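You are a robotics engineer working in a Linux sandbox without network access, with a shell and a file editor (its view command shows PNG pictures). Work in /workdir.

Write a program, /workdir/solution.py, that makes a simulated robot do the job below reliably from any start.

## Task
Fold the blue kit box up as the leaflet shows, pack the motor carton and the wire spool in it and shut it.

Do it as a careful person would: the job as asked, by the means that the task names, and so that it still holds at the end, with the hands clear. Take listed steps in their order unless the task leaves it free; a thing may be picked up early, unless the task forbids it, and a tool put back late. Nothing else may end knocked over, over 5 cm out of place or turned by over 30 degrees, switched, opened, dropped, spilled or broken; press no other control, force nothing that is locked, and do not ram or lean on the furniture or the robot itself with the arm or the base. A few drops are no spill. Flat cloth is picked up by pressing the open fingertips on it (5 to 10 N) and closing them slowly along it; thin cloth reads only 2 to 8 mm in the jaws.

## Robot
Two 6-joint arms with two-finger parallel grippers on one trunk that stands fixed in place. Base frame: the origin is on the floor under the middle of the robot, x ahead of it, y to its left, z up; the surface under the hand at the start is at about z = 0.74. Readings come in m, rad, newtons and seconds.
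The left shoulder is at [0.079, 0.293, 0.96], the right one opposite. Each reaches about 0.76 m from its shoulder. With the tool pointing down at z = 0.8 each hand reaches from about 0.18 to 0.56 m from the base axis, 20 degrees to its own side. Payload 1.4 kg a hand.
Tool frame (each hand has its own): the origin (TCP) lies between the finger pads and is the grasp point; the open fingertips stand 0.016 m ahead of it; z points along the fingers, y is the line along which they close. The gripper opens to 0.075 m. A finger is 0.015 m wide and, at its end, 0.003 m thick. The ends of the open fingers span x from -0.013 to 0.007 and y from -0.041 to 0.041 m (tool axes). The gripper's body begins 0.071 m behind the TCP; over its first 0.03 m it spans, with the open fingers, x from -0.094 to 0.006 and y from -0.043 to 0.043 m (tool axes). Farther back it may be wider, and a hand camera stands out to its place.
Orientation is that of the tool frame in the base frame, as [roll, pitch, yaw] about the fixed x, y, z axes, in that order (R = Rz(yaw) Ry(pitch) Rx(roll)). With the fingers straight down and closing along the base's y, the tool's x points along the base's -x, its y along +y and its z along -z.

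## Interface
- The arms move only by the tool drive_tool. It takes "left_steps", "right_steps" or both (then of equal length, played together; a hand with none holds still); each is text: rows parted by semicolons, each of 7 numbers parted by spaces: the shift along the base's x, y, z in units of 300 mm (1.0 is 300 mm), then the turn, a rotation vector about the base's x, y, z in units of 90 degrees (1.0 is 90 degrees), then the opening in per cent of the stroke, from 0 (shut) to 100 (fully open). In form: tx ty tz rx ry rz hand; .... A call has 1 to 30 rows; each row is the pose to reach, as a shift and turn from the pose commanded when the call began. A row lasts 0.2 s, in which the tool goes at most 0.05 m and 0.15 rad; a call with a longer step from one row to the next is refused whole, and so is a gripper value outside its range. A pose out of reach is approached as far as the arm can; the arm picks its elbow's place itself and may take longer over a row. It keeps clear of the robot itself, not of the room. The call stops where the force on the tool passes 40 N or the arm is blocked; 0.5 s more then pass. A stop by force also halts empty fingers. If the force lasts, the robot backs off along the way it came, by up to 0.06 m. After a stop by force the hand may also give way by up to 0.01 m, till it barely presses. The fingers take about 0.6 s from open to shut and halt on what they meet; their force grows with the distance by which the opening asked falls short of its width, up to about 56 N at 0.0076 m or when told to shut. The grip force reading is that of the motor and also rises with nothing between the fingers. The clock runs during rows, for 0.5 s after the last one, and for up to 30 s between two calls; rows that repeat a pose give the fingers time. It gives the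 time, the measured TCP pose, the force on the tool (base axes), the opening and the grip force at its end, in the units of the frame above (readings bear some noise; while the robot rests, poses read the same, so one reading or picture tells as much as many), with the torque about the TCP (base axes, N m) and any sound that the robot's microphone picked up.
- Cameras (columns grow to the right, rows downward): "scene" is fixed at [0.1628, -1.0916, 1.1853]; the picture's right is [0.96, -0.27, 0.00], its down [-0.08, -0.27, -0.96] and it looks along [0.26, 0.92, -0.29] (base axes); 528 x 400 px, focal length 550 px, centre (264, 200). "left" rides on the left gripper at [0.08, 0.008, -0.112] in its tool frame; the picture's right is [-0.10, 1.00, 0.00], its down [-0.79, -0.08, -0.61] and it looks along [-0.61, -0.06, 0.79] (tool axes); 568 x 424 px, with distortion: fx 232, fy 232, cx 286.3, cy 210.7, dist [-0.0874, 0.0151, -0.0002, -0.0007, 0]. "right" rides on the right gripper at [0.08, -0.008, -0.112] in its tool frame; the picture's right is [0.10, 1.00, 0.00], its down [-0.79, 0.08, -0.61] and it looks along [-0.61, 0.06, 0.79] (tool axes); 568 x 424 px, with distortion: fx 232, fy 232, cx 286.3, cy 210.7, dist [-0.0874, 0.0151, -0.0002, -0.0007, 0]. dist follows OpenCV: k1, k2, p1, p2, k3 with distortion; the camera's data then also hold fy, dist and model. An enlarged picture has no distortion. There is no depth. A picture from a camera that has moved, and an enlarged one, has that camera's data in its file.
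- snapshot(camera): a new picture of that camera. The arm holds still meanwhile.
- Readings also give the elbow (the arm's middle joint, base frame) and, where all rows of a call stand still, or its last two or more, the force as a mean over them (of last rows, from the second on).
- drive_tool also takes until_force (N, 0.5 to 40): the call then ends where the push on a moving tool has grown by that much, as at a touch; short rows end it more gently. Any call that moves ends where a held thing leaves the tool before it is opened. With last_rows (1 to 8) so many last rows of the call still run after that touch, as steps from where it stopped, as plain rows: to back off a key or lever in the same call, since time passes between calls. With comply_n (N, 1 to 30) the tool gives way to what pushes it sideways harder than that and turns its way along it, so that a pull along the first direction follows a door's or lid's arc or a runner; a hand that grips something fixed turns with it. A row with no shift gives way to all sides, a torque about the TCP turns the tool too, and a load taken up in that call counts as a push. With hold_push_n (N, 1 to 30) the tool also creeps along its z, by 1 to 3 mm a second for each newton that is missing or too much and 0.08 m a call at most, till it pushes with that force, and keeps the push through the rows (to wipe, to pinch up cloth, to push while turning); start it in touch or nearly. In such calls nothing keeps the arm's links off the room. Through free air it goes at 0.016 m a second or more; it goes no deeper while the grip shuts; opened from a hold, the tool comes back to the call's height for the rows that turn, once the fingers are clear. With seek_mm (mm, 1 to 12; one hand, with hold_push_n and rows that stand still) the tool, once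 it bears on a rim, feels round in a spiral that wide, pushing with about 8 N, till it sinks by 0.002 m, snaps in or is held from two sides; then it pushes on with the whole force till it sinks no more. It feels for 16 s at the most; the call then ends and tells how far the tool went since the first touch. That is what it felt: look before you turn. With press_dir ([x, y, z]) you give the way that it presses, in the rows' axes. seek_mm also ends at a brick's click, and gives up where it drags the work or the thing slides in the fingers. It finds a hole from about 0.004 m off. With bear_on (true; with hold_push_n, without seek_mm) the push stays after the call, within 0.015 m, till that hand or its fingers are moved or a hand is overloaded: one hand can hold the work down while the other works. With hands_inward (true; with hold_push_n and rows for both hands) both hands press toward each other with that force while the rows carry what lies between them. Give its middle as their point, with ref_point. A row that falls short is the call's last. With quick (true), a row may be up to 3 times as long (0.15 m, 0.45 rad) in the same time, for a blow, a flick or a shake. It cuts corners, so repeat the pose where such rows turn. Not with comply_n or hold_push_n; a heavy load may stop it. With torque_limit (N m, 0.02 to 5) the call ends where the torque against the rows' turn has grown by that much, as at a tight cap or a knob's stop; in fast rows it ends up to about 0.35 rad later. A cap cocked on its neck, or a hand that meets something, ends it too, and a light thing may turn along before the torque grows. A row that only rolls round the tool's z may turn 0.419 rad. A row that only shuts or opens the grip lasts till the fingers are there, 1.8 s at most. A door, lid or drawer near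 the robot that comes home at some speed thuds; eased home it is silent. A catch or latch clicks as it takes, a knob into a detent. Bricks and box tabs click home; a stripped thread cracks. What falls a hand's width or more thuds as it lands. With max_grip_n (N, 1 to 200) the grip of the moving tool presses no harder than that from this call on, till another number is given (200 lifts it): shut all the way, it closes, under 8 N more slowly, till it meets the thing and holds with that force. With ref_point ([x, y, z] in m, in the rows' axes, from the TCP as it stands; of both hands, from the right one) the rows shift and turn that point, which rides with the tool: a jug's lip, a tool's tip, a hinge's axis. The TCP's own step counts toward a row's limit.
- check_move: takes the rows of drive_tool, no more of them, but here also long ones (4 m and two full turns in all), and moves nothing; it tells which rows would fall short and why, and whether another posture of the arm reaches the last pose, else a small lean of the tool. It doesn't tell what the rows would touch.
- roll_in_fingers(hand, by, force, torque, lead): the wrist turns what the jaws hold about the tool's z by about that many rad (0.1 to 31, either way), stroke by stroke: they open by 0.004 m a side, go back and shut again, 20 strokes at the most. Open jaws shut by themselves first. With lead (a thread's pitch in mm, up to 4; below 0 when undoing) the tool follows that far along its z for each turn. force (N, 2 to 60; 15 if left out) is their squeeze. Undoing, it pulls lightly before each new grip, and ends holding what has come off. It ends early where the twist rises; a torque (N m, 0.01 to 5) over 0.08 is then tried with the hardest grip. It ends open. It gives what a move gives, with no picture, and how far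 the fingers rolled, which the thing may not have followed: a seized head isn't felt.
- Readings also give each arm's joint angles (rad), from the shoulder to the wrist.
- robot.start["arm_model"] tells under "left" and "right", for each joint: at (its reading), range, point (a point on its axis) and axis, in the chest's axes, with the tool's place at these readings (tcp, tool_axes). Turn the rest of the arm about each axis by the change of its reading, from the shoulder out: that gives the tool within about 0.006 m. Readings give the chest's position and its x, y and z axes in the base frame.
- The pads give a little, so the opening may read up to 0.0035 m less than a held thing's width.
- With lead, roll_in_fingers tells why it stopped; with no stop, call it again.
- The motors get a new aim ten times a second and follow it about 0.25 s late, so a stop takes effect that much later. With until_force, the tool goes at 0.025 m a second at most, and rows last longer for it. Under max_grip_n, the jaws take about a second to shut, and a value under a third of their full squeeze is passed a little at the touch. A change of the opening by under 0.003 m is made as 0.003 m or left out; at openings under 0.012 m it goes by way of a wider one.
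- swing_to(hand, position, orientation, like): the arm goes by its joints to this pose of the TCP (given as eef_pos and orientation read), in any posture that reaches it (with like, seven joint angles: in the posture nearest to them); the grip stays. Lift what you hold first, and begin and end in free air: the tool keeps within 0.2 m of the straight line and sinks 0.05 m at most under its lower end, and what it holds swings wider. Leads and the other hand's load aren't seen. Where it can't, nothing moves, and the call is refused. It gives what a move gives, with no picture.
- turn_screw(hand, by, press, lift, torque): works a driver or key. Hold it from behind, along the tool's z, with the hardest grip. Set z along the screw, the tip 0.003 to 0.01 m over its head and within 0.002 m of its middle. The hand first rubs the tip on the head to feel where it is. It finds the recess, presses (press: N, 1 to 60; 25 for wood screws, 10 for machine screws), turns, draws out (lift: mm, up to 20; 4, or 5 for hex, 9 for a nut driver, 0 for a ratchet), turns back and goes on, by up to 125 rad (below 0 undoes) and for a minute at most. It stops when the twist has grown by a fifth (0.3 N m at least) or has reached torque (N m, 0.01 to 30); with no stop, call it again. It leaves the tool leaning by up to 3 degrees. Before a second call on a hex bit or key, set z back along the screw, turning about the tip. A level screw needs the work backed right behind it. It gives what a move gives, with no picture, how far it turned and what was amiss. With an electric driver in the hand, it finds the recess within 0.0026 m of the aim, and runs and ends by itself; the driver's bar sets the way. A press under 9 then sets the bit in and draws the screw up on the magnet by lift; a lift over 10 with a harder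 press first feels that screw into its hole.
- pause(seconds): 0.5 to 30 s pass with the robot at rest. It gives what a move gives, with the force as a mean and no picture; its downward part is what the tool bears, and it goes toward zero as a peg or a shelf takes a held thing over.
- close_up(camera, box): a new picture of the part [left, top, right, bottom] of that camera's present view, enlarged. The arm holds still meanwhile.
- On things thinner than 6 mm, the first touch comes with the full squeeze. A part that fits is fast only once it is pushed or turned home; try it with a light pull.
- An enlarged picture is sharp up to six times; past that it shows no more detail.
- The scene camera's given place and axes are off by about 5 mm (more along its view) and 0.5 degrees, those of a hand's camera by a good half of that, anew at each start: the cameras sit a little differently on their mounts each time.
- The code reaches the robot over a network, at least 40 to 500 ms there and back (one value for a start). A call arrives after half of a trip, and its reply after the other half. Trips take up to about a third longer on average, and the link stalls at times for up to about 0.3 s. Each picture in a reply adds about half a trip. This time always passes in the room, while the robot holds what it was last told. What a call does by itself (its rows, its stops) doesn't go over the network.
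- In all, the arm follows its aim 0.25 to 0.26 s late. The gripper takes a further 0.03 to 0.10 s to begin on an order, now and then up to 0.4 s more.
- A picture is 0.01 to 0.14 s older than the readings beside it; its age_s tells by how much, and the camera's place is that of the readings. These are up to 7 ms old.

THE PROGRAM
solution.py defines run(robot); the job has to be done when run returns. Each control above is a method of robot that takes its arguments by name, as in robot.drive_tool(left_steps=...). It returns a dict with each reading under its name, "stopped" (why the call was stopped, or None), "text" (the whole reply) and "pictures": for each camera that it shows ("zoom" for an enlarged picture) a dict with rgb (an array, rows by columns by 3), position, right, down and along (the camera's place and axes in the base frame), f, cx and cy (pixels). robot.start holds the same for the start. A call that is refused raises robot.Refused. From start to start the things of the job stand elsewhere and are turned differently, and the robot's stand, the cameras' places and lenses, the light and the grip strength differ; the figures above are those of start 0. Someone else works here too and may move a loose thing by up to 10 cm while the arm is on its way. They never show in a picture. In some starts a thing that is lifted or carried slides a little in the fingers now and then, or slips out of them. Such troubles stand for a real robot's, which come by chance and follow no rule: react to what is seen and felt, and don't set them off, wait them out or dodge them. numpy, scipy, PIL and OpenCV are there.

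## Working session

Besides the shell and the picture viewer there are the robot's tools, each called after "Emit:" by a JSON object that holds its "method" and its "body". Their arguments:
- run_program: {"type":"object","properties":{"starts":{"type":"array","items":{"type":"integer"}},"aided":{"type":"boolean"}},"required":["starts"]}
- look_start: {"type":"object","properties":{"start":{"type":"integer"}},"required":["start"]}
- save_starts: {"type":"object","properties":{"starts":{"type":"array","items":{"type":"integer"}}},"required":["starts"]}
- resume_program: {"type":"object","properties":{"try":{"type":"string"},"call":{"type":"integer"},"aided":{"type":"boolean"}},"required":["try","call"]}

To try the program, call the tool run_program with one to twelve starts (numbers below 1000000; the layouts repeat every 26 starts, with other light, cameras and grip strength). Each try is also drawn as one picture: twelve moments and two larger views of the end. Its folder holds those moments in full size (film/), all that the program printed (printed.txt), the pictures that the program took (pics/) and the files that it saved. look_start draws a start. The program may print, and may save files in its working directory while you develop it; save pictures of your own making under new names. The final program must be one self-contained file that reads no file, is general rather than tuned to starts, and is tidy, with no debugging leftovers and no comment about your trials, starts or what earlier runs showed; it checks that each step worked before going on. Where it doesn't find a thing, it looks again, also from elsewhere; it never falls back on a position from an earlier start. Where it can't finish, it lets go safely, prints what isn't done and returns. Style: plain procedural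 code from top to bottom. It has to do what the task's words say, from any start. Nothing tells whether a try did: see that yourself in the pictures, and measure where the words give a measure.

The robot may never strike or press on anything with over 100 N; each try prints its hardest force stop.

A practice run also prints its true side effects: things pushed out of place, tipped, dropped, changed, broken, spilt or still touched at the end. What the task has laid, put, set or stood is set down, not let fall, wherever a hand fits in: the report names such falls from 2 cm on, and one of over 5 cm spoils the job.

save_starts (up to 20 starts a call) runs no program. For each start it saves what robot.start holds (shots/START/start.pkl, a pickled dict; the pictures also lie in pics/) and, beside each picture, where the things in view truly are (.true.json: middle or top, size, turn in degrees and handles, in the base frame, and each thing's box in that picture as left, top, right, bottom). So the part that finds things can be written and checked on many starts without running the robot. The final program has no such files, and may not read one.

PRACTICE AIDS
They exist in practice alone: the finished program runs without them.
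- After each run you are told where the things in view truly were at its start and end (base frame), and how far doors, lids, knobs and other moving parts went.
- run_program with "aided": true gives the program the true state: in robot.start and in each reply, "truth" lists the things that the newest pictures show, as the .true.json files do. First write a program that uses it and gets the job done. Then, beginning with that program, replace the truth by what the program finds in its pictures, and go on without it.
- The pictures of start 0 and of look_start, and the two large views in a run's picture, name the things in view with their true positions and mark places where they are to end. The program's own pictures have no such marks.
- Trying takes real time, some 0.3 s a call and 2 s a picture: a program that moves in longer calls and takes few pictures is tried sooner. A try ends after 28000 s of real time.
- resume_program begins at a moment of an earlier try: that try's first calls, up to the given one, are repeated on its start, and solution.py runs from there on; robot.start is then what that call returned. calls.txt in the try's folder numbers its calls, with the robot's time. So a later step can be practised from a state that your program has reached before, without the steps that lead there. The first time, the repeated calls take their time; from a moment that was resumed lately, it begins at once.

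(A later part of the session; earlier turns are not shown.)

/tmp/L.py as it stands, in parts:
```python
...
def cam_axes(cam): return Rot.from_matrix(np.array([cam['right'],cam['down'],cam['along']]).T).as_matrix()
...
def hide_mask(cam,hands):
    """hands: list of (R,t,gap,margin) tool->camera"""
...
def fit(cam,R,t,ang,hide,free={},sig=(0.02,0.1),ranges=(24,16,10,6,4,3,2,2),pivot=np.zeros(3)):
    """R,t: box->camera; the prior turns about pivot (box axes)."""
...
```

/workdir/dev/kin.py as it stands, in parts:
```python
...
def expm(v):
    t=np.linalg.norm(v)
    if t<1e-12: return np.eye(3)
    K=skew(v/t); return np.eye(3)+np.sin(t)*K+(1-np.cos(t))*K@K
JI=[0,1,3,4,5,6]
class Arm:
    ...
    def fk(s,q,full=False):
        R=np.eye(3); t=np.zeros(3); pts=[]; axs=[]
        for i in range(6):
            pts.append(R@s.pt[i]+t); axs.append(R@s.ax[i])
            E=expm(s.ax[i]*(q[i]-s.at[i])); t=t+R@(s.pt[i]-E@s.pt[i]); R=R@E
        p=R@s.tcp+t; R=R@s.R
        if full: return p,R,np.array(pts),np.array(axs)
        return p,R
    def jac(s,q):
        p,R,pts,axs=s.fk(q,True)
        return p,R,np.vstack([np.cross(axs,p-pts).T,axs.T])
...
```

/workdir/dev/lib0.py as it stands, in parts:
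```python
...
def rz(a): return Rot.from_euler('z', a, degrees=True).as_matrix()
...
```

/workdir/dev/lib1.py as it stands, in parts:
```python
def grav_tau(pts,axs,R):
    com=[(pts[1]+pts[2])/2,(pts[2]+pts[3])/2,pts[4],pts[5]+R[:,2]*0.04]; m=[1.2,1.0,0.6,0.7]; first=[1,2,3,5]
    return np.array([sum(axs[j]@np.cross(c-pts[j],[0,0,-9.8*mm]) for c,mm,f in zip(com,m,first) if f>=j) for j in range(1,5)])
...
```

Emit:
{"method": "run_program", "body": {"starts": [14,3,7,20], "aided": true}}

```text
start 14: the program ran to its end; ended at 258 s after 184 calls; force stops 0; side effects: none; picture: runs/058_start14/film.png
truly, at the start (base frame, m): blue kit box middle [0.386, -0.01, 0.741], turned -99.0 degrees; motor carton middle [0.458, 0.267, 0.754], turned 42.0 degrees; blue kit box inside top [0.388, -0.01, 0.743], turned -99.0 degrees; wire spool middle [0.478, -0.206, 0.753], turned -111.0 degrees; blue kit box left front ear middle [0.304, 0.112, 0.741], turned to -0.0 degrees (shut 90.0, open 0.0); blue kit box left side middle [0.403, 0.097, 0.741], turned to 0.0 degrees (shut 90.0, open 0.0); blue kit box left back ear middle [0.499, 0.081, 0.741], turned to 0.0 degrees (shut 90.0, open 0.0); blue kit box front wall middle [0.289, 0.005, 0.741], turned to -0.0 degrees (shut 90.0, open 0.0); blue kit box wall top middle [0.264, 0.009, 0.741], turned to -0.0 degrees (shut 90.0, open 0.0); blue kit box inner wall middle [0.24, 0.013, 0.741], turned to -0.0 degrees (shut 90.0, open 0.0); blue kit box back wall middle [0.483, -0.026, 0.741], turned to -0.0 degrees (shut 90.0, open 0.0); blue kit box left lid wing middle [0.593, 0.056, 0.741], turned to 0.0 degrees (shut 90.0, open 0.0); blue kit box right front ear middle [0.27, -0.101, 0.741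], turned to -0.0 degrees (shut 90.0, open 0.0); blue kit box right side middle [0.369, -0.117, 0.741], turned to 0.0 degrees (shut 90.0, open 0.0); blue kit box lid middle [0.575, -0.04, 0.741], turned to 0.0 degrees (shut 90.0, open 0.0); blue kit box right back ear middle [0.465, -0.132, 0.741], turned to 0.0 degrees (shut 90.0, open 0.0)
truly, at the end (base frame, m): blue kit box middle [0.386, -0.01, 0.741], turned -99.0 degrees; motor carton middle [0.458, 0.267, 0.754], turned 42.0 degrees; blue kit box inside top [0.388, -0.01, 0.743], turned -99.0 degrees; wire spool middle [0.478, -0.206, 0.753], turned -111.0 degrees; blue kit box right side middle [0.369, -0.117, 0.741], turned to 0.0 degrees (shut 90.0, open 0.0); blue kit box right back ear middle [0.465, -0.132, 0.741], turned to 0.0 degrees (shut 90.0, open 0.0); blue kit box right front ear middle [0.27, -0.101, 0.741], turned to -0.0 degrees (shut 90.0, open 0.0); blue kit box right lid wing middle [0.562, -0.138, 0.741], turned to 0.0 degrees (shut 90.0, open 0.0); blue kit box left front ear middle [0.304, 0.112, 0.741], turned to -0.0 degrees (shut 90.0, open 0.0); blue kit box back wall middle [0.483, -0.026, 0.741], turned to -0.0 degrees (shut 90.0, open 0.0); blue kit box front wall middle [0.289, 0.005, 0.741], turned to -0.0 degrees (shut 90.0, open 0.0); blue kit box left side middle [0.403, 0.097, 0.741], turned to 0.0 degrees (shut 90.0, open 0.0); blue kit box wall top middle [0.264, 0.009, 0.741], turned to -0.0 degrees (shut 90.0, open 0.0); blue kit box inner wall middle [0.24, 0.013, 0.741], turned to -0.0 degrees (shut 90.0, open 0.0); blue kit box lid middle [0.575, -0.04, 0.741], turned to 0.0 degrees (shut 90.0, open 0.0); blue kit box left back ear middle [0.499, 0.081, 0.741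], turned to 0.0 degrees (shut 90.0, open 0.0)
truly, parts that move: blue kit box left front ear turns from 90 (shut) to 0 (open) degrees: -0 at the start, -0 to -0 on the way, -0 at the end; blue kit box left side turns from 90 (shut) to 0 (open) degrees: 0 at the start, 0 to 0 on the way, 0 at the end; blue kit box left back ear turns from 90 (shut) to 0 (open) degrees: 0 at the start, 0 to 0 on the way, 0 at the end; blue kit box front wall turns from 90 (shut) to 0 (open) degrees: -0 at the start, -0 to -0 on the way, -0 at the end; blue kit box wall top turns from 90 (shut) to 0 (open) degrees: -0 at the start, -0 to -0 on the way, -0 at the end; blue kit box inner wall turns from 90 (shut) to 0 (open) degrees: -0 at the start, -0 to -0 on the way, -0 at the end; blue kit box back wall turns from 90 (shut) to 0 (open) degrees: -0 at the start, -0 to -0 on the way, -0 at the end; blue kit box left lid wing turns from 90 (shut) to 0 (open) degrees: 0 at the start, 0 to 0 on the way, 0 at the end

start 3: the program ran to its end; ended at 281 s after 184 calls; force stops 0; side effects: none; picture: runs/058_start3/film.png
truly, at the start (base frame, m): blue kit box middle [0.382, -0.135, 0.741], turned -82.0 degrees; motor carton middle [0.416, 0.169, 0.754], turned -121.0 degrees; blue kit box inside top [0.384, -0.135, 0.743], turned -82.0 degrees; wire spool middle [0.396, -0.321, 0.753], turned -82.0 degrees; blue kit box right front ear middle [0.299, -0.257, 0.741], turned to -0.0 degrees (shut 90.0, open 0.0); blue kit box right side middle [0.398, -0.242, 0.741], turned to 0.0 degrees (shut 90.0, open 0.0); blue kit box right back ear middle [0.495, -0.228, 0.741], turned to 0.0 degrees (shut 90.0, open 0.0); blue kit box front wall middle [0.285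, -0.149, 0.741], turned to -0.0 degrees (shut 90.0, open 0.0); blue kit box wall top middle [0.26, -0.153, 0.741], turned to -0.0 degrees (shut 90.0, open 0.0); blue kit box inner wall middle [0.236, -0.157, 0.741], turned to 0.0 degrees (shut 90.0, open 0.0); blue kit box back wall middle [0.48, -0.121, 0.741], turned to -0.0 degrees (shut 90.0, open 0.0); blue kit box right lid wing middle [0.589, -0.204, 0.741], turned to 0.0 degrees (shut 90.0, open 0.0); blue kit box left front ear middle [0.267, -0.043, 0.741], turned to -0.0 degrees (shut 90.0, open 0.0); blue kit box left side middle [0.367, -0.028, 0.741], turned to 0.0 degrees (shut 90.0, open 0.0); blue kit box lid middle [0.572, -0.108, 0.741], turned to 0.0 degrees (shut 90.0, open 0.0); blue kit box left back ear middle [0.463, -0.014, 0.741], turned to 0.0 degrees (shut 90.0, open 0.0)
truly, at the end (base frame, m): blue kit box middle [0.382, -0.135, 0.741], turned -82.0 degrees; motor carton middle [0.416, 0.169, 0.754], turned -121.0 degrees; blue kit box inside top [0.384, -0.135, 0.743], turned -82.0 degrees; wire spool middle [0.396, -0.321, 0.753], turned -82.0 degrees; blue kit box right front ear middle [0.299, -0.257, 0.741], turned to -0.0 degrees (shut 90.0, open 0.0); blue kit box right side middle [0.398, -0.242, 0.741], turned to 0.0 degrees (shut 90.0, open 0.0); blue kit box right back ear middle [0.495, -0.228, 0.741], turned to 0.0 degrees (shut 90.0, open 0.0); blue kit box front wall middle [0.285, -0.149, 0.741], turned to -0.0 degrees (shut 90.0, open 0.0); blue kit box wall top middle [0.26, -0.153, 0.741], turned to -0.0 degrees (shut 90.0, open 0.0); blue kit box inner wall middle [0.236, -0.157, 0.741], turned to 0.0 degrees (shut 90.0, open 0.0); blue kit box back wall middle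 [0.48, -0.121, 0.741], turned to -0.0 degrees (shut 90.0, open 0.0); blue kit box right lid wing middle [0.589, -0.204, 0.741], turned to 0.0 degrees (shut 90.0, open 0.0); blue kit box left front ear middle [0.267, -0.043, 0.741], turned to -0.0 degrees (shut 90.0, open 0.0); blue kit box left side middle [0.367, -0.028, 0.741], turned to 0.0 degrees (shut 90.0, open 0.0); blue kit box lid middle [0.572, -0.108, 0.741], turned to 0.0 degrees (shut 90.0, open 0.0); blue kit box left back ear middle [0.463, -0.014, 0.741], turned to 0.0 degrees (shut 90.0, open 0.0)
truly, parts that move: blue kit box right front ear turns from 90 (shut) to 0 (open) degrees: -0 at the start, -0 to -0 on the way, -0 at the end; blue kit box right side turns from 90 (shut) to 0 (open) degrees: 0 at the start, 0 to 0 on the way, 0 at the end; blue kit box right back ear turns from 90 (shut) to 0 (open) degrees: 0 at the start, 0 to 0 on the way, 0 at the end; blue kit box front wall turns from 90 (shut) to 0 (open) degrees: -0 at the start, -0 to -0 on the way, -0 at the end; blue kit box wall top turns from 90 (shut) to 0 (open) degrees: -0 at the start, -0 to -0 on the way, -0 at the end; blue kit box inner wall turns from 90 (shut) to 0 (open) degrees: 0 at the start, 0 to 0 on the way, 0 at the end; blue kit box back wall turns from 90 (shut) to 0 (open) degrees: -0 at the start, -0 to -0 on the way, -0 at the end; blue kit box right lid wing turns from 90 (shut) to 0 (open) degrees: 0 at the start, 0 to 0 on the way, 0 at the end

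start 7: the program ran to its end; ended at 242 s after 184 calls; force stops 0; side effects: none; picture: runs/058_start7/film.png
truly, at the start (base frame, m): blue kit box middle [0.44, 0.012, 0.741], turned -129.0 degrees; motor carton middle [0.393, 0.336, 0.754], turned -130.0 degrees; blue kit box inside top [0.441, 0.011, 0.743], turned -129.0 degrees; wire spool middle [0.396, -0.21, 0.753], turned -113.0 degrees; blue kit box right side middle [0.371, -0.072, 0.741], turned to 0.0 degrees (shut 90.0, open 0.0); blue kit box right front ear middle [0.294, -0.008, 0.741], turned to -0.0 degrees (shut 90.0, open 0.0); blue kit box right back ear middle [0.447, -0.133, 0.741], turned to 0.0 degrees (shut 90.0, open 0.0); blue kit box front wall middle [0.364, 0.074, 0.741], turned to -0.0 degrees (shut 90.0, open 0.0); blue kit box back wall middle [0.516, -0.05, 0.741], turned to -0.0 degrees (shut 90.0, open 0.0); blue kit box right lid wing middle [0.528, -0.187, 0.741], turned to 0.0 degrees (shut 90.0, open 0.0); blue kit box wall top middle [0.344, 0.09, 0.741], turned to -0.0 degrees (shut 90.0, open 0.0); blue kit box inner wall middle [0.326, 0.106, 0.741], turned to 0.0 degrees (shut 90.0, open 0.0); blue kit box lid middle [0.588, -0.109, 0.741], turned to 0.0 degrees (shut 90.0, open 0.0); blue kit box left side middle [0.508, 0.096, 0.741], turned to 0.0 degrees (shut 90.0, open 0.0); blue kit box left front ear middle [0.431, 0.159, 0.741], turned to -0.0 degrees (shut 90.0, open 0.0); blue kit box left back ear middle [0.584, 0.034, 0.741], turned to 0.0 degrees (shut 90.0, open 0.0)
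truly, at the end (base frame, m): blue kit box middle [0.44, 0.012, 0.741], turned -129.0 degrees; motor carton middle [0.393, 0.336, 0.754], turned -130.0 degrees; blue kit box inside top [0.441, 0.011, 0.743], turned -129.0 degrees; wire spool middle [0.396, -0.21, 0.753], turned -113.0 degrees; blue kit box right back ear middle [0.447, -0.133, 0.741], turned to 0.0 degrees (shut 90.0, open 0.0); blue kit box right lid wing middle [0.528, -0.187, 0.741], turned to 0.0 degrees (shut 90.0, open 0.0); blue kit box right side middle [0.371, -0.072, 0.741], turned to 0.0 degrees (shut 90.0, open 0.0); blue kit box left front ear middle [0.431, 0.159, 0.741], turned to -0.0 degrees (shut 90.0, open 0.0); blue kit box right front ear middle [0.294, -0.008, 0.741], turned to -0.0 degrees (shut 90.0, open 0.0); blue kit box inner wall middle [0.326, 0.106, 0.741], turned to 0.0 degrees (shut 90.0, open 0.0); blue kit box back wall middle [0.516, -0.05, 0.741], turned to -0.0 degrees (shut 90.0, open 0.0); blue kit box lid middle [0.588, -0.109, 0.741], turned to 0.0 degrees (shut 90.0, open 0.0); blue kit box wall top middle [0.344, 0.09, 0.741], turned to -0.0 degrees (shut 90.0, open 0.0); duster middle [0.642, 0.5, 0.76], its own corners [[0.691, 0.528, 0.746], [0.735, 0.455, 0.741], [0.643, 0.526, 0.78], [0.59, 0.577, 0.741]], 20% lying open; blue kit box front wall middle [0.364, 0.074, 0.741], turned to -0.0 degrees (shut 90.0, open 0.0); blue kit box lid flap middle [0.656, -0.165, 0.741], turned to 0.0 degrees (shut 90.0, open 0.0)
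truly, parts that move: blue kit box right side turns from 90 (shut) to 0 (open) degrees: 0 at the start, 0 to 0 on the way, 0 at the end; blue kit box right front ear turns from 90 (shut) to 0 (open) degrees: -0 at the start, -0 to -0 on the way, -0 at the end; blue kit box right back ear turns from 90 (shut) to 0 (open) degrees: 0 at the start, 0 to 0 on the way, 0 at the end; blue kit box front wall turns from 90 (shut) to 0 (open) degrees: -0 at the start, -0 to -0 on the way, -0 at the end; blue kit box back wall turns from 90 (shut) to 0 (open) degrees: -0 at the start, -0 to -0 on the way, -0 at the end; blue kit box right lid wing turns from 90 (shut) to 0 (open) degrees: 0 at the start, 0 to 0 on the way, 0 at the end; blue kit box wall top turns from 90 (shut) to 0 (open) degrees: -0 at the start, -0 to -0 on the way, -0 at the end; blue kit box inner wall turns from 90 (shut) to 0 (open) degrees: 0 at the start, 0 to 0 on the way, 0 at the end

start 20: the program ran to its end; ended at 237 s after 184 calls; force stops 0; side effects: none; picture: runs/058_start20/film.png
truly, at the start (base frame, m): blue kit box middle [0.454, -0.061, 0.741], turned -107.0 degrees; motor carton middle [0.532, 0.224, 0.754], turned 119.0 degrees; blue kit box inside top [0.456, -0.061, 0.743], turned -107.0 degrees; wire spool middle [0.53, -0.323, 0.753], turned -78.0 degrees; blue kit box left front ear middle [0.389, 0.071, 0.741], turned to -0.0 degrees (shut 90.0, open 0.0)
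truly, at the end (base frame, m): blue kit box middle [0.454, -0.061, 0.741], turned -107.0 degrees; motor carton middle [0.532, 0.224, 0.754], turned 119.0 degrees; blue kit box inside top [0.456, -0.061, 0.743], turned -107.0 degrees; wire spool middle [0.53, -0.323, 0.753], turned -78.0 degrees; blue kit box right side middle [0.423, -0.164, 0.741], turned to 0.0 degrees (shut 90.0, open 0.0); blue kit box right front ear middle [0.327, -0.135, 0.741], turned to -0.0 degrees (shut 90.0, open 0.0); blue kit box right back ear middle [0.517, -0.192, 0.741], turned to 0.0 degrees (shut 90.0, open 0.0); blue kit box front wall middle [0.36, -0.033, 0.741], turned to -0.0 degrees (shut 90.0, open 0.0); blue kit box wall top middle [0.336, -0.025, 0.741], turned to -0.0 degrees (shut 90.0, open 0.0); blue kit box right lid wing middle [0.612, -0.21, 0.741], turned to 0.0 degrees (shut 90.0, open 0.0); blue kit box inner wall middle [0.313, -0.018, 0.741], turned to -0.0 degrees (shut 90.0, open 0.0); blue kit box back wall middle [0.548, -0.089, 0.741], turned to -0.0 degrees (shut 90.0, open 0.0); blue kit box left front ear middle [0.389, 0.071, 0.741], turned to -0.0 degrees (shut 90.0, open 0.0); blue kit box lid middle [0.637, -0.115, 0.741], turned to 0.0 degrees (shut 90.0, open 0.0); blue kit box left side middle [0.485, 0.043, 0.741], turned to 0.0 degrees (shut 90.0, open 0.0); blue kit box left back ear middle [0.579, 0.015, 0.741], turned to 0.0 degrees (shut 90.0, open 0.0)
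truly, parts that move: blue kit box left front ear turns from 90 (shut) to 0 (open) degrees: -0 at the start, -0 to -0 on the way, -0 at the end; blue kit box right side turns from 90 (shut) to 0 (open) degrees: 0 at the start, 0 to 0 on the way, 0 at the end; blue kit box right front ear turns from 90 (shut) to 0 (open) degrees: -0 at the start, -0 to -0 on the way, -0 at the end; blue kit box right back ear turns from 90 (shut) to 0 (open) degrees: 0 at the start, 0 to 0 on the way, 0 at the end; blue kit box right lid wing turns from 90 (shut) to 0 (open) degrees: 0 at the start, 0 to 0 on the way, 0 at the end; blue kit box front wall turns from 90 (shut) to 0 (open) degrees: -0 at the start, -0 to -0 on the way, -0 at the end; blue kit box wall top turns from 90 (shut) to 0 (open) degrees: -0 at the start, -0 to -0 on the way, -0 at the end; blue kit box back wall turns from 90 (shut) to 0 (open) degrees: -0 at the start, -0 to -0 on the way, -0 at the end
```

```bash
cd /workdir; cat > /tmp/f1.py <<'EOF'
for f in ('lib0','kin','vis','lib1'): exec(open(f'/workdir/dev/{f}.py').read())
for s in (14,3,7,20):
  D=pickle.load(open(f'runs/058_start{s}/cal.pkl','rb')); st=D['start']
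  for h in ('left','right'):
    A=Arm(st,h); E=[];S=[];T=[];E2=[];DQ=[]
    for d in D['data']:
        if d['h']!=h or not d['ok']: continue
        def err(cmd,rd):
            q=np.array(rd[h+'_joint angles'])[JI]; p=np.array(rd[h+'_eef_pos']); R=Rot.from_euler('xyz',rd[h+'_orientation']).as_matrix()
            J=A.jac(q)[2]; return q,np.linalg.solve(J,np.r_[p-cmd[0],Rot.from_matrix(R@cmd[1].T).as_rotvec()])
        q,e=err(d['cmd'],d['read']); E.append(e); S.append(q-d['q0']); p,R,pts,axs=A.fk(q,True); T.append(np.r_[0,grav_tau(pts,axs,R),0])
        for q0,cmd,rd in d['small']:
            q,e=err(cmd,rd); E2.append(e); DQ.append(q-q0)
    E,S,T=map(np.array,(E,S,T)); out=[]
    for j in range(6):
        m=np.abs(S[:,j])>0.05; X=np.c_[np.sign(S[m,j]),np.ones(m.sum()),T[m,j]] if 0<j<5 else np.c_[np.sign(S[m,j]),np.ones(m.sum())]
        c=np.linalg.lstsq(X,E[m,j],rcond=None)[0]; out.append('%s %.1f>%.1f'%(np.round(c*1e3,1),np.sqrt((E[m,j]**2).mean())*1e3,(E[m,j]-X@c).std()*1e3))
    print(s,h[0],len(E),' | '.join(out))
    if s==14: print(np.round(np.array(E2)[:9]*1e3).astype(int).T); print(np.round(np.array(DQ)[:9]*1e3).astype(int).T)
EOF
python /tmp/f1.py
```

```text
Traceback (most recent call last):
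  File "/tmp/f1.py", line 11, in <module>
    q,e=err(d['cmd'],d['read']); E.append(e); S.append(q-d['q0']); p,R,pts,axs=A.fk(q,True); T.append(np.r_[0,grav_tau(pts,axs,R),0])
        ~~~^^^^^^^^^^^^^^^^^^^^
  File "/tmp/f1.py", line 9, in err
    q=np.array(rd[h+'_joint angles'])[JI]; p=np.array(rd[h+'_eef_pos']); R=Rot.from_euler('xyz',rd[h+'_orientation']).as_matrix()
               ~~^^^^^^^^^^^^^^^^^^^
KeyError: 'left_joint angles'
```

```bash
cd /workdir; python - <<'EOF'
import pickle
D=pickle.load(open('runs/058_start14/cal.pkl','rb')); d=D['data'][0]
print(d['read'].keys()); print(d['small'][0][2].keys()); print(d['pic'].keys())
EOF
ls runs/0*/cal.pkl; cat dev/e21.py dev/e22.py | head -30
```

```text
dict_keys([])
dict_keys(['left_eef_pos', 'left_orientation', 'left_force', 'left_wrist_torque', 'left_finger_gap', 'left_grasp_force', 'left_joint angles', 'left_elbow', "left joints allow a turn about the tool's z of"])
dict_keys(['position', 'right', 'down', 'along', 'f', 'cx', 'cy', 'fy', 'dist', 'model', 'age_s', 'rgb'])
runs/007_start14/cal.pkl
runs/007_start40/cal.pkl
runs/058_start14/cal.pkl
runs/058_start20/cal.pkl
runs/058_start3/cal.pkl
runs/058_start7/cal.pkl
def run(robot):
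    b=resume(robot)
    hold(b,-1,30,-45,d=18); ear(b,1,-1); park(b,1); unhold(b,-1); b.setbox()
    hold(b,1,30,45,d=18); ear(b,-1,-1); park(b,-1); unhold(b,1); look(b,'end')
def run(robot):
    b=resume(robot)
    c=np.array([0,-86.5,1.5]); phi=-12
    G=lambda r=14,gap=0: pinch(c,-V,78,r,phi,gap=gap)
    b.mv(right=[G(80,40),G(14,40)]); b.mv(right=[G()],hold=3); look(b,'pinched')
    piv=[-76.5,0,0]
    def Pn(p): return carry(G(),piv,ry(-p),(np.interp(p,[0,25,45,60,80],[0,20,90,140,160]),0,-np.interp(p,[0,30,80],[0,3,8])))
    for ps in ((8,16,25),(32,38,45),(52,60,66),(72,78)):
        b.mv(right=[Pn(p) for p in ps]); look(b,'pitch',(50,0,100),0.6)
    wait(b,3); look(b,'held',(50,0,100),0.6)
    b.mv(right=[Pn(p) for p in (70,60,52,45,35,25,12,0)]); look(b,'down')
    b.mv(right=[G(14,24)],hold=2); b.mv(right=[G(80,24)]); park(b,-1); look(b,'end')
```

```bash
cd /workdir; cat > /tmp/f0.py <<'EOF'
for f in ('lib0','kin','vis','lib1'): exec(open(f'/workdir/dev/{f}.py').read())
for s in (14,3,7,20):
  D=pickle.load(open(f'runs/058_start{s}/cal.pkl','rb')); st=D['start']
  for d in D['data']:
    h=d['h']; c0=st['pictures'][h]; R0=Rot.from_euler('xyz',st[h+'_orientation']).as_matrix(); Rm=R0.T@cam_axes(c0); tm=R0.T@(np.array(c0['position'])-st[h+'_eef_pos'])
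    R=cam_axes(d['pic'])@Rm.T; p=np.array(d['pic']['position'])-R@tm; q=np.zeros(7); q[JI]=d['small'][0][0]
    d['read']={h+'_eef_pos':p,h+'_orientation':Rot.from_matrix(R).as_euler('xyz'),h+'_joint angles':q,h+'_finger_gap':0.0375}
  pickle.dump(D,open(f'runs/058_start{s}/cal.pkl','wb'))
EOF
python /tmp/f0.py; python /tmp/f1.py
```

```text
14 l 18 [-2.1 -0.9] 2.8>1.7 | [ -8.  -12.6   1.4] 7.4>3.1 | [-3.6 15.5 -3.5] 7.1>6.1 | [-1.5 -1.2  8.6] 5.4>3.9 | [-4.4  0.2 -1.7] 4.7>2.0 | [-3.1 -0.7] 3.8>2.1
[[ -5   2  -2  -4  -4   1  -6  -5  -3]
 [ -6  -6  -2   3   6  -2  -7  -8 -10]
 [  8   9   0  16   8  10  -3  -1   9]
 [ -4  -3   2 -10  -5  -6   2   0  -4]
 [  1   3   2  -4  -4   0  -3  -3  -2]
 [  0   4   2  -6  -6   3  -9  -8  -4]]
[[  2 -14  -2   5  -2 -17   4   8   0]
 [ 19  37  55  -2   0   2  19   9  19]
 [-40 -65 -92  -8   0 -20  11  14 -46]
 [ 23  28  38  14   0  13 -33 -19  26]
 [ -4   0   0   0   0  -2   4   0   0]
 [  0 -14   0   0   0 -14   0  11  -2]]
14 r 18 [-1.8  0.1] 3.4>2.9 | [-9.   9.6 -1.2] 12.0>6.3 | [ -8.8 -24.2   6.2] 15.4>11.4 | [-6.7  1.1 -7.4] 9.7>7.2 | [-3.1 -1.1 11.8] 5.3>2.8 | [-4.5  0. ] 5.1>2.5
[[  2  -2  -1  -2   2  -2   1  -1   8]
 [-11  -2 -10   1  14  -1 -10  -2 -15]
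 [ 13   7  10   6  -5   5   9  13  11]
 [ -8  -7  -7 -12  -5 -10  -7  -7  -9]
 [ -7  -3  -3   4   4   4  -4  -2  -5]
 [  3  -2  -3  -1   2  -3   0  -1   9]]
[[ -2  21   9   5 -12  11  26  14 -23]
 [  9   0   8   2  -9  40  21  -1   5]
 [-33  -5 -28 -52  21 -60 -35  -4 -43]
 [ 21  23  17  36  -2   9   8  18  21]
 [  0   0   0  -1   0   0   0   0   0]
 [ -1  22  11   7 -14  10  23  12 -21]]
3 l 18 [-1.1 -2. ] 4.6>4.0 | [-8.1 17.8 -2. ] 12.5>6.7 | [ -5.3 -68.9  16.8] 21.3>15.6 | [ -3.    1.2 -15. ] 15.8>12.8 | [-5.  -2.8 -1.1] 7.3>4.5 | [-4.1  0.7] 7.8>6.6
3 r 18 [-1.5  2.1] 4.1>3.1 | [-6.1  5.  -0.7] 7.9>3.9 | [-4.4  5.1 -0.6] 7.8>6.0 | [-2.7 -2.9  9.3] 6.9>4.9 | [-4.5  0.2  2.8] 5.3>2.3 | [-3.8  2.4] 5.6>3.9
7 l 18 [-1.5  1.4] 2.7>1.8 | [ -6.9 -10.6   1.3] 9.1>6.7 | [ -3.1 -23.8   4.8] 15.5>15.1 | [-2.4 -0.1  1.4] 10.2>9.9 | [-3.   0.5 -0.7] 3.8>2.4 | [-5.   2.8] 6.2>2.8
7 r 18 [-4.1 -0. ] 4.8>2.5 | [-7.6  4.5 -0.5] 10.0>5.8 | [ -6.4  84.5 -17.7] 14.1>12.3 | [-1.  -4.8  7.2] 8.3>7.8 | [-4.7  0.3 -2.6] 5.1>2.3 | [-5.3 -0.6] 6.0>2.6
20 l 18 [-1.5 -0.4] 2.7>2.2 | [-5.4 22.4 -2.3] 10.7>7.7 | [  -1.8 -153.4   32.3] 16.3>13.9 | [-2.  -1.7 -2.8] 9.9>9.2 | [-3.3  0.1  8.1] 4.9>1.7 | [-4.5 -1. ] 5.9>3.6
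20 r 18 [-1.9  1.8] 3.7>2.8 | [-7.4  1.8  0. ] 8.1>3.3 | [-6.5 25.4 -6. ] 7.2>3.8 | [-3.8  0.3  2.9] 5.3>3.2 | [-3.1  0.6  2.2] 3.5>1.2 | [-3.8  1.5] 5.0>3.2
```

```bash
cd /workdir; cat > /tmp/f2.py <<'EOF'
for f in ('lib0','kin','vis','lib1'): exec(open(f'/workdir/dev/{f}.py').read())
for s in (14,3,7,20):
  run=f'runs/058_start{s}'; D=pickle.load(open(run+'/cal.pkl','rb')); st=D['start']
  T={t['name']:t for t in st['truth']}; c=np.array(T['blue kit box']['centre']); c[2]=0.7415; Rb=rz(T['blue kit box']['yaw']+90); out=[]; line=[]
  for d in D['data']:
    cam=d['pic']; h=d['h']; Rc=cam_axes(cam); pc=np.array(cam['position'])
    p=np.array(d['read'][h+'_eef_pos']); Rt=Rot.from_euler('xyz',d['read'][h+'_orientation']).as_matrix()
    hide=hide_mask(cam,[(Rc.T@Rt,Rc.T@(p-pc),0.0375,4)])
    R,t,a,info=fit(cam,Rc.T@Rb,Rc.T@(c-pc),{},hide,pivot=Rb.T@(p-c),ranges=(32,24,16,10,6,4,3,2,2))
    line.append('%d/%d:%.2f'%(info['good'],info['n'],info['rms']))
    out.append(dict(h=h,q=np.array(d['read'][h+'_joint angles'])[JI],p=p,R=Rt,Rm=Rt.T@Rc,tm=Rt.T@(pc-p),Rbc=R,tbc=t,H=info['H'],frac=info['good']/info['n'],good=info['good'],piv=Rb.T@(p-c)))
  print(s,' '.join(line)); pickle.dump((st,out,c,T['blue kit box']['yaw']+90),open(run+'/fit.pkl','wb'))
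EOF
python /tmp/f2.py
cat > /tmp/f3.py <<'EOF'
for f in ('lib0','kin','vis','lib1'): exec(open(f'/workdir/dev/{f}.py').read())
from scipy.optimize import least_squares
import copy
def campose(A,x,d):
    p,R,pts,axs=A.fk(d['q'],True); dq=x[:6].copy(); tau=grav_tau(pts,axs,R); dq[1:5]+=x[18:22]*tau+x[22:26]*np.tanh(tau/0.1)
    p1,R1=A.fk(d['q']+dq); p1=p1+(d['p']-p); R1=R1@R.T@d['R']
    E=expm(x[15:18]); p1=E@(p1-A.pt[0])+A.pt[0]+x[12:15]; R1=E@R1
    return p1+R1@x[6:9],R1@expm(x[9:12])
full=np.r_[[0.04]*6,[0.003]*3,[0.006]*3,[0.008]*3,[0.02]*3,[0.02]*4,[0.01]*4]
for s in (14,3,7,20):
  st,out,c,yaw=pickle.load(open(f'runs/058_start{s}/fit.pkl','rb')); A={h:Arm(st,h) for h in ('left','right')}
  D=[d for d in out if d['frac']>0.6 and d['good']>150]
  for name,kill in (('full',[]),('nolash',range(22,26)),('nobase',list(range(12,18))+list(range(22,26)))):
    sg=full.copy(); sg[list(kill)]=1e-6
    def res(z):
        Rb=rz(yaw+z[-1]); cc=c+np.r_[z[-3:-1],0]/1e3; r=[]
        for d in D:
            x=(z[:26] if d['h']=='left' else z[26:52])*sg; p1,R1=campose(A[d['h']],x,d)
            Rc=Rb@d['Rbc'].T; R2=Rc@d['Rm'].T; p2=cc-Rc@d['tbc']-R2@d['tm']
            r.append(np.r_[(p2-p1)*1e3/0.5,Rot.from_matrix(R2@R1.T).as_rotvec(degrees=True)/0.15])
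        return np.r_[np.ravel(r),z[:52],z[-3:]/0.4]
    sol=least_squares(res,np.zeros(55),loss='soft_l1'); r=sol.fun[:6*len(D)].reshape(-1,6)
    print(s,name,len(D),'rms',np.round(r.std(0)*[.5,.5,.5,.15,.15,.15],2),sol.x[-3:].round(2))
    if name!='nobase':
      for i in (0,26):
        x=sol.x[i:i+26]*sg; print('    dq',np.degrees(x[:6]).round(1),'cam',(x[6:9]*1e3).round(1),np.degrees(x[9:12]).round(2),'base',(x[12:15]*1e3).round(1),np.degrees(x[15:18]).round(2),'g',(x[18:]*1e3).round(1))
EOF
python /tmp/f3.py
```

```text
14 364/403:0.25 362/436:0.26 246/326:0.26 256/315:0.22 356/410:0.23 330/368:0.23 319/339:0.31 263/293:0.24 253/315:0.22 398/466:0.28 316/359:0.24 269/296:0.26 367/425:0.24 422/469:0.29 293/364:0.28 319/375:0.28 343/393:0.27 301/354:0.23 331/387:0.26 308/363:0.21 356/380:0.24 346/394:0.26 291/342:0.24 207/249:0.26 237/307:0.17 258/270:0.28 338/384:0.25 228/267:0.25 356/390:0.26 290/331:0.18 239/261:0.19 278/334:0.28 349/392:0.26 338/369:0.29 285/343:0.23 236/280:0.29
3 371/449:0.31 288/364:0.24 166/220:0.20 247/297:0.25 324/450:0.31 226/273:0.33 243/310:0.34 293/368:0.30 184/232:0.39 312/414:0.27 221/294:0.26 258/341:0.30 179/245:0.41 257/312:0.28 340/390:0.31 172/262:0.28 321/398:0.26 250/321:0.26 319/331:0.26 307/376:0.28 318/381:0.28 319/395:0.27 217/274:0.17 207/325:0.28 292/396:0.26 242/311:0.26 335/403:0.23 422/490:0.21 246/285:0.33 229/292:0.24 154/199:0.15 324/359:0.24 339/372:0.20 329/401:0.31 215/273:0.23 352/393:0.20
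7 337/369:0.27 300/341:0.23 311/359:0.21 263/316:0.23 319/344:0.21 251/285:0.18 329/363:0.22 383/441:0.27 298/402:0.28 307/356:0.20 301/375:0.25 312/358:0.20 408/441:0.21 401/468:0.22 479/527:0.21 288/346:0.24 398/439:0.20 328/343:0.20 210/332:0.27 339/371:0.22 297/405:0.29 266/335:0.22 312/438:0.23 197/324:0.23 356/450:0.21 290/414:0.36 200/240:0.18 291/334:0.35 257/346:0.19 276/365:0.18 200/276:0.21 322/381:0.25 265/350:0.22 255/316:0.30 280/404:0.22 235/321:0.17
20 339/445:0.32 198/244:0.25 291/347:0.30 302/365:0.29 370/484:0.26 319/424:0.29 284/365:0.23 333/432:0.30 371/451:0.25 307/395:0.31 314/380:0.29 364/423:0.27 328/457:0.30 338/486:0.30 245/303:0.28 277/376:0.23 247/310:0.25 292/379:0.27 289/339:0.21 215/255:0.25 381/423:0.24 314/390:0.24 332/400:0.27 225/316:0.28 393/459:0.18 330/397:0.22 304/352:0.17 287/350:0.24 222/253:0.21 241/291:0.28 338/374:0.25 371/400:0.23 362/431:0.22 280/336:0.28 301/345:0.17 312/347:0.22
14 full 36 rms [0.53 0.6  0.26 0.07 0.08 0.14] [ 0.    0.   -0.11]
    dq [ 0.4 -0.9  0.5 -2.1  1.3 -0.3] cam [-2.1 -0.4 -0.7] [-0.25 -0.13  0.01] base [-6.6 -1.1  0.5] [ 0.16 -0.41 -0.1 ] g [ 1.6 -1.4  9.2  2.2 -0.9  0.6  4.1  2.2]
    dq [-0.4 -0.3  0.6  0.9 -0.6  2.4] cam [-1.5  1.9  5.2] [0.39 0.03 0.02] base [5.8 0.4 0.1] [-0.05 -0.58 -0.12] g [ 1.3 -1.1 12.4 -0.9 -0.3  0.6  1.4  3.6]
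14 nolash 36 rms [0.56 0.58 0.23 0.08 0.11 0.14] [ 0.    0.   -0.11]
    dq [ 0.4 -1.   0.6 -1.9  1.3 -0.4] cam [-2.2 -0.5 -0.6] [-0.25 -0.14  0.01] base [-6.8 -1.3  0.1] [ 0.15 -0.43 -0.1 ] g [ 1.7 -1.6 13.3 11.7  0.   0.   0.   0. ]
    dq [-0.3 -0.3  0.6  0.9 -0.6  2.4] cam [-1.5  1.9  5.3] [0.4  0.04 0.02] base [ 5.8  0.4 -0. ] [-0.04 -0.63 -0.15] g [ 1.3 -1.1 14.6 15.2 -0.   0.   0.   0. ]
14 nobase 36 rms [0.59 0.62 0.53 0.1  0.14 0.16] [ 0.2  -5.52 -1.24]
3 full 36 rms [0.54 0.7  0.38 0.16 0.07 0.15] [-0.01  0.    0.03]
    dq [ 0.4 -0.2 -0.5 -0.9  0.4 -0.3] cam [-0.7 -2.8  0.9] [ 0.35 -0.06  0.02] base [2.4 0.8 1. ] [ 0.33 -0.93  0.04] g [ 0.9  3.9  6.5 10.9 -0.2 -0.5  7.7  1.1]
    dq [-0.8  0.4  1.1 -1.  -2.3  1.7] cam [-2.1  3.9 -0.7] [-0.1  -0.11  0.  ] base [ 0.8 -1.8  1.1] [-0.06 -1.24 -0.11] g [ 0.9 -1.7  9.7  6.3  0.4  1.1  2.5  3. ]
3 nolash 36 rms [0.54 0.73 0.38 0.17 0.07 0.15] [-0.01  0.    0.03]
    dq [ 0.4 -0.4 -0.6 -0.5  0.3 -0.3] cam [-0.8 -2.8  0.9] [ 0.34 -0.05  0.02] base [2.4 0.7 0.6] [ 0.38 -0.89  0.04] g [ 1.   4.2  7.7 15.2 -0.  -0.   0.   0. ]
    dq [-0.8  0.3  0.9 -0.9 -2.3  1.7] cam [-2.1  3.9 -0.6] [-0.11 -0.11  0.  ] base [ 0.7 -1.8  0.6] [-0.03 -1.26 -0.12] g [ 1.  -1.1 16.1 19.1  0.   0.   0.   0. ]
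3 nobase 36 rms [0.67 0.88 0.81 0.24 0.08 0.23] [-0.17  0.49  0.05]
7 full 36 rms [0.62 0.83 0.46 0.06 0.08 0.14] [-0.02  0.   -0.13]
    dq [-0.6 -0.3  0.7 -0.9 -1.4  0.2] cam [ 0.5  1.9 -2.1] [ 0.28 -0.19 -0.02] base [-0.8 -0.4  1.1] [ 0.21 -0.93  0.07] g [ 1.   0.7  8.3 25.2 -0.4  0.7 -0.6 -2.3]
    dq [-0.2  0.5  0.2  2.2 -1.7 -3. ] cam [-2.1  0.3  2. ] [ 0.04  0.03 -0.04] base [15.4 -0.5 -3.7] [-0.15 -1.13 -0.12] g [0.3 0.9 9.5 5.4 0.6 0.2 5.7 3. ]
7 nolash 36 rms [0.63 0.85 0.46 0.06 0.08 0.14] [-0.02  0.   -0.13]
    dq [-0.6 -0.3  0.7 -1.  -1.4  0.2] cam [ 0.5  1.9 -2.1] [ 0.27 -0.17 -0.02] base [-0.8 -0.4  1.2] [ 0.2  -0.94  0.08] g [ 1.   0.7  8.2 15.2 -0.  -0.  -0.  -0. ]
    dq [-0.2  0.7  0.1  2.5 -1.7 -3. ] cam [-2.1  0.3  2. ] [ 0.03  0.02 -0.04] base [15.4 -0.5 -3.7] [-0.11 -1.21 -0.12] g [ 0.3  1.4  9.6 19.2  0.   0.   0.   0. ]
7 nobase 36 rms [0.74 1.29 1.11 0.13 0.08 0.2 ] [-4.62 -6.23 -1.25]
20 full 36 rms [0.43 0.69 0.28 0.07 0.07 0.13] [ 0.01 -0.01  0.12]
    dq [-0.  -0.7  1.  -1.3 -0.9 -0.2] cam [-0.8 -2.1  3.6] [ 0.1  -0.01  0.02] base [-1.5  1.4  0.8] [ 0.46 -0.67 -0.03] g [ 1.3 -1.6  8.3  4.  -0.8  1.  -0.6  1.6]
    dq [-0.6 -0.   0.5 -1.6 -0.9 -4.2] cam [-0.4  0.2 -1.5] [ 0.01 -0.13 -0.05] base [-4.5  3.7  2.8] [-0.22 -0.6  -0.15] g [ 0.9  0.4  7.1 11.7 -0.   0.6  2.3  0.2]
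20 nolash 36 rms [0.44 0.69 0.28 0.08 0.07 0.13] [ 0.01 -0.01  0.12]
    dq [-0.  -0.8  1.  -1.3 -0.9 -0.2] cam [-0.8 -2.1  3.6] [ 0.1  -0.01  0.02] base [-1.6  1.5  0.9] [ 0.53 -0.6  -0.03] g [ 1.3 -1.5  8.2  8.5  0.  -0.   0.   0. ]
    dq [-0.6 -0.1  0.4 -1.4 -1.  -4.2] cam [-0.4  0.2 -1.5] [ 0.01 -0.13 -0.05] base [-4.7  3.7  2.5] [-0.28 -0.52 -0.19] g [ 0.9  0.8  8.2 11.8 -0.  -0.   0.  -0. ]
20 nobase 36 rms [0.51 0.87 0.94 0.11 0.12 0.16] [ 3.29 -0.24  0.36]
```

```bash
cd /workdir; cat > /tmp/f3.py <<'EOF'
for f in ('lib0','kin','vis','lib1'): exec(open(f'/workdir/dev/{f}.py').read())
from scipy.optimize import least_squares
N=35
def campose(A,x,d):
    p,R,pts,axs=A.fk(d['q'],True); dq=x[:6].copy(); tau=grav_tau(pts,axs,R); dq[1:5]+=x[18:22]*tau; dq+=x[22:28]*d['dir']
    p1,R1=A.fk(d['q']+dq); p1=p1+(d['p']-p); R1=R1@R.T@d['R']
    p1=p1+x[28]*(pts[2]-pts[1])+x[29]*(pts[3]-pts[2])+x[30]*(pts[4]-pts[3])+axs[1]*x[31]+np.cross(axs[1],[0,0,1])*x[32]
    E=expm(x[15:18]); p1=E@(p1-A.pt[0])+A.pt[0]+x[12:15]; R1=E@R1
    return p1+R1@x[6:9],R1@expm(x[9:12])
full=np.r_[[0.04]*6,[0.003]*3,[0.006]*3,[0.008]*3,[0.02]*3,[0.02]*4,[0.005]*6,[0.02]*3,0.004,0.008,1e-6,1e-6]
for s in (14,3,7,20):
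  st,out,c,yaw=pickle.load(open(f'runs/058_start{s}/fit.pkl','rb')); A={h:Arm(st,h) for h in ('left','right')}
  for d,dd in zip(out,pickle.load(open(f'runs/058_start{s}/cal.pkl','rb'))['data']): d['dir']=np.clip((d['q']-dd['q0'])/0.02,-1,1)
  D=out
  for name,kill in (('lash',range(28,33)),('links',range(22,28)),('both',[])):
    sg=full.copy(); sg[list(kill)]=1e-6
    def res(z):
        Rb=rz(yaw+z[-1]); cc=c+np.r_[z[-3:-1],0]/1e3; r=[]
        for d in D:
            x=(z[:N] if d['h']=='left' else z[N:2*N])*sg; p1,R1=campose(A[d['h']],x,d)
            Rc=Rb@d['Rbc'].T; R2=Rc@d['Rm'].T; p2=cc-Rc@d['tbc']-R2@d['tm']
            r.append(np.r_[(p2-p1)*1e3/0.4,Rot.from_matrix(R2@R1.T).as_rotvec(degrees=True)/0.1])
        return np.r_[np.ravel(r),z[:2*N],z[-3:]/0.4]
    sol=least_squares(res,np.zeros(2*N+3),loss='soft_l1',max_nfev=12); r=sol.fun[:6*len(D)].reshape(-1,6)
    print(s,name,len(D),'rms',np.round(r.std(0)*[.4,.4,.4,.1,.1,.1],2))
    if name=='both':
      for i in (0,N):
        x=sol.x[i:i+N]*sg; print('    dq',np.degrees(x[:6]).round(1),'base',(x[12:15]*1e3).round(1),np.degrees(x[15:18]).round(2),'g',(x[18:22]*1e3).round(1),'lash',(x[22:28]*1e3).round(1),'len',(x[28:33]*1e3).round(0))
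EOF
python /tmp/f3.py
```

```text
14 lash 36 rms [0.79 0.67 0.46 0.13 0.22 0.08]
14 links 36 rms [0.87 1.12 0.45 0.12 0.22 0.15]
14 both 36 rms [0.79 0.82 0.44 0.13 0.23 0.09]
    dq [ 0.6 -0.5 -0.2 -1.3  1.4 -0.2] base [-4.5  0.3 -0.6] [ 0.3  -0.33 -0.16] g [ 1.2 -1.8  1.3  2.7] lash [-0.6  0.4  0.5 -0.6 -0.2 -0.1] len [ 1. -3. -1. -0. -2.]
    dq [-0.5  0.4 -0.1  0.7 -0.3  2.4] base [2.8 0.8 0.2] [-0.18 -0.05 -0.12] g [ 0.3  0.9  3.1 -1.4] lash [-2.3 -0.1  0.2 -0.3  0.3 -0.2] len [-1.  1.  1.  0.  1.]
3 lash 36 rms [0.51 0.65 0.5  0.18 0.09 0.08]
3 links 36 rms [0.74 0.89 0.5  0.22 0.13 0.17]
3 both 36 rms [0.61 0.67 0.5  0.22 0.13 0.11]
    dq [ 0.1 -0.2 -0.2 -0.4  0.5 -0.4] base [ 0.2 -0.  -0.1] [ 0.45 -0.49 -0.02] g [0.4 2.4 2.4 2.2] lash [-1.5 -0.1 -0.3 -0.4 -0.4 -0.3] len [ 2. -1. -1. -0.  0.]
    dq [-0.8 -0.  -0.3 -0.5 -2.2  1.5] base [-1.8 -1.7 -0.7] [-0.24 -0.17 -0.2 ] g [0.1 1.4 8.4 2.8] lash [-1.8 -0.1  0.4  0.1 -0.3 -0.7] len [ 2. -1. -0.  0. -0.]
7 lash 36 rms [1.64 1.12 1.13 0.15 0.28 0.17]
7 links 36 rms [1.06 1.67 0.7  0.15 0.13 0.19]
7 both 36 rms [1.29 0.65 0.45 0.11 0.11 0.19]
    dq [-0.3 -0.4 -0.1 -0.8 -1.2  0.2] base [-1.   2.3  1. ] [ 0.28 -0.52  0.06] g [1.  2.1 5.8 4.9] lash [-1.8 -0.4  0.4 -0.6 -1.2 -0.1] len [ 4.  0. -2.  0. -1.]
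    dq [-0.4  0.6  0.2  2.  -1.8 -3.3] base [9.  0.9 0.7] [-0.53 -0.54 -0.12] g [-0.1  1.7  5.8 -0.6] lash [-2.1 -0.6  0.3 -0.3 -0.3 -1.2] len [-2.  2.  1. -2.  1.]
20 lash 36 rms [0.56 0.51 0.46 0.1  0.12 0.08]
20 links 36 rms [0.43 0.72 0.24 0.08 0.08 0.12]
20 both 36 rms [0.65 0.72 0.52 0.13 0.17 0.09]
    dq [ 0.1 -0.1  0.1 -1.  -0.6 -0.2] base [ 0.1  0.2 -1.4] [ 0.35 -0.29 -0.01] g [ 0.1  1.3 -0.2  0.6] lash [-1.5 -0.1  0.5 -0.  -0.4 -0.3] len [-0. -2.  0. -0. -1.]
    dq [-0.  -0.3 -0.1 -0.8 -0.7 -3.5] base [-2.  -0.5  0.4] [-0.23 -0.22 -0.01] g [0.7 0.7 3.3 1.2] lash [-1.4  0.1  0.3 -0.6 -0.8 -0.1] len [ 3. -2. -1.  0. -1.]
```

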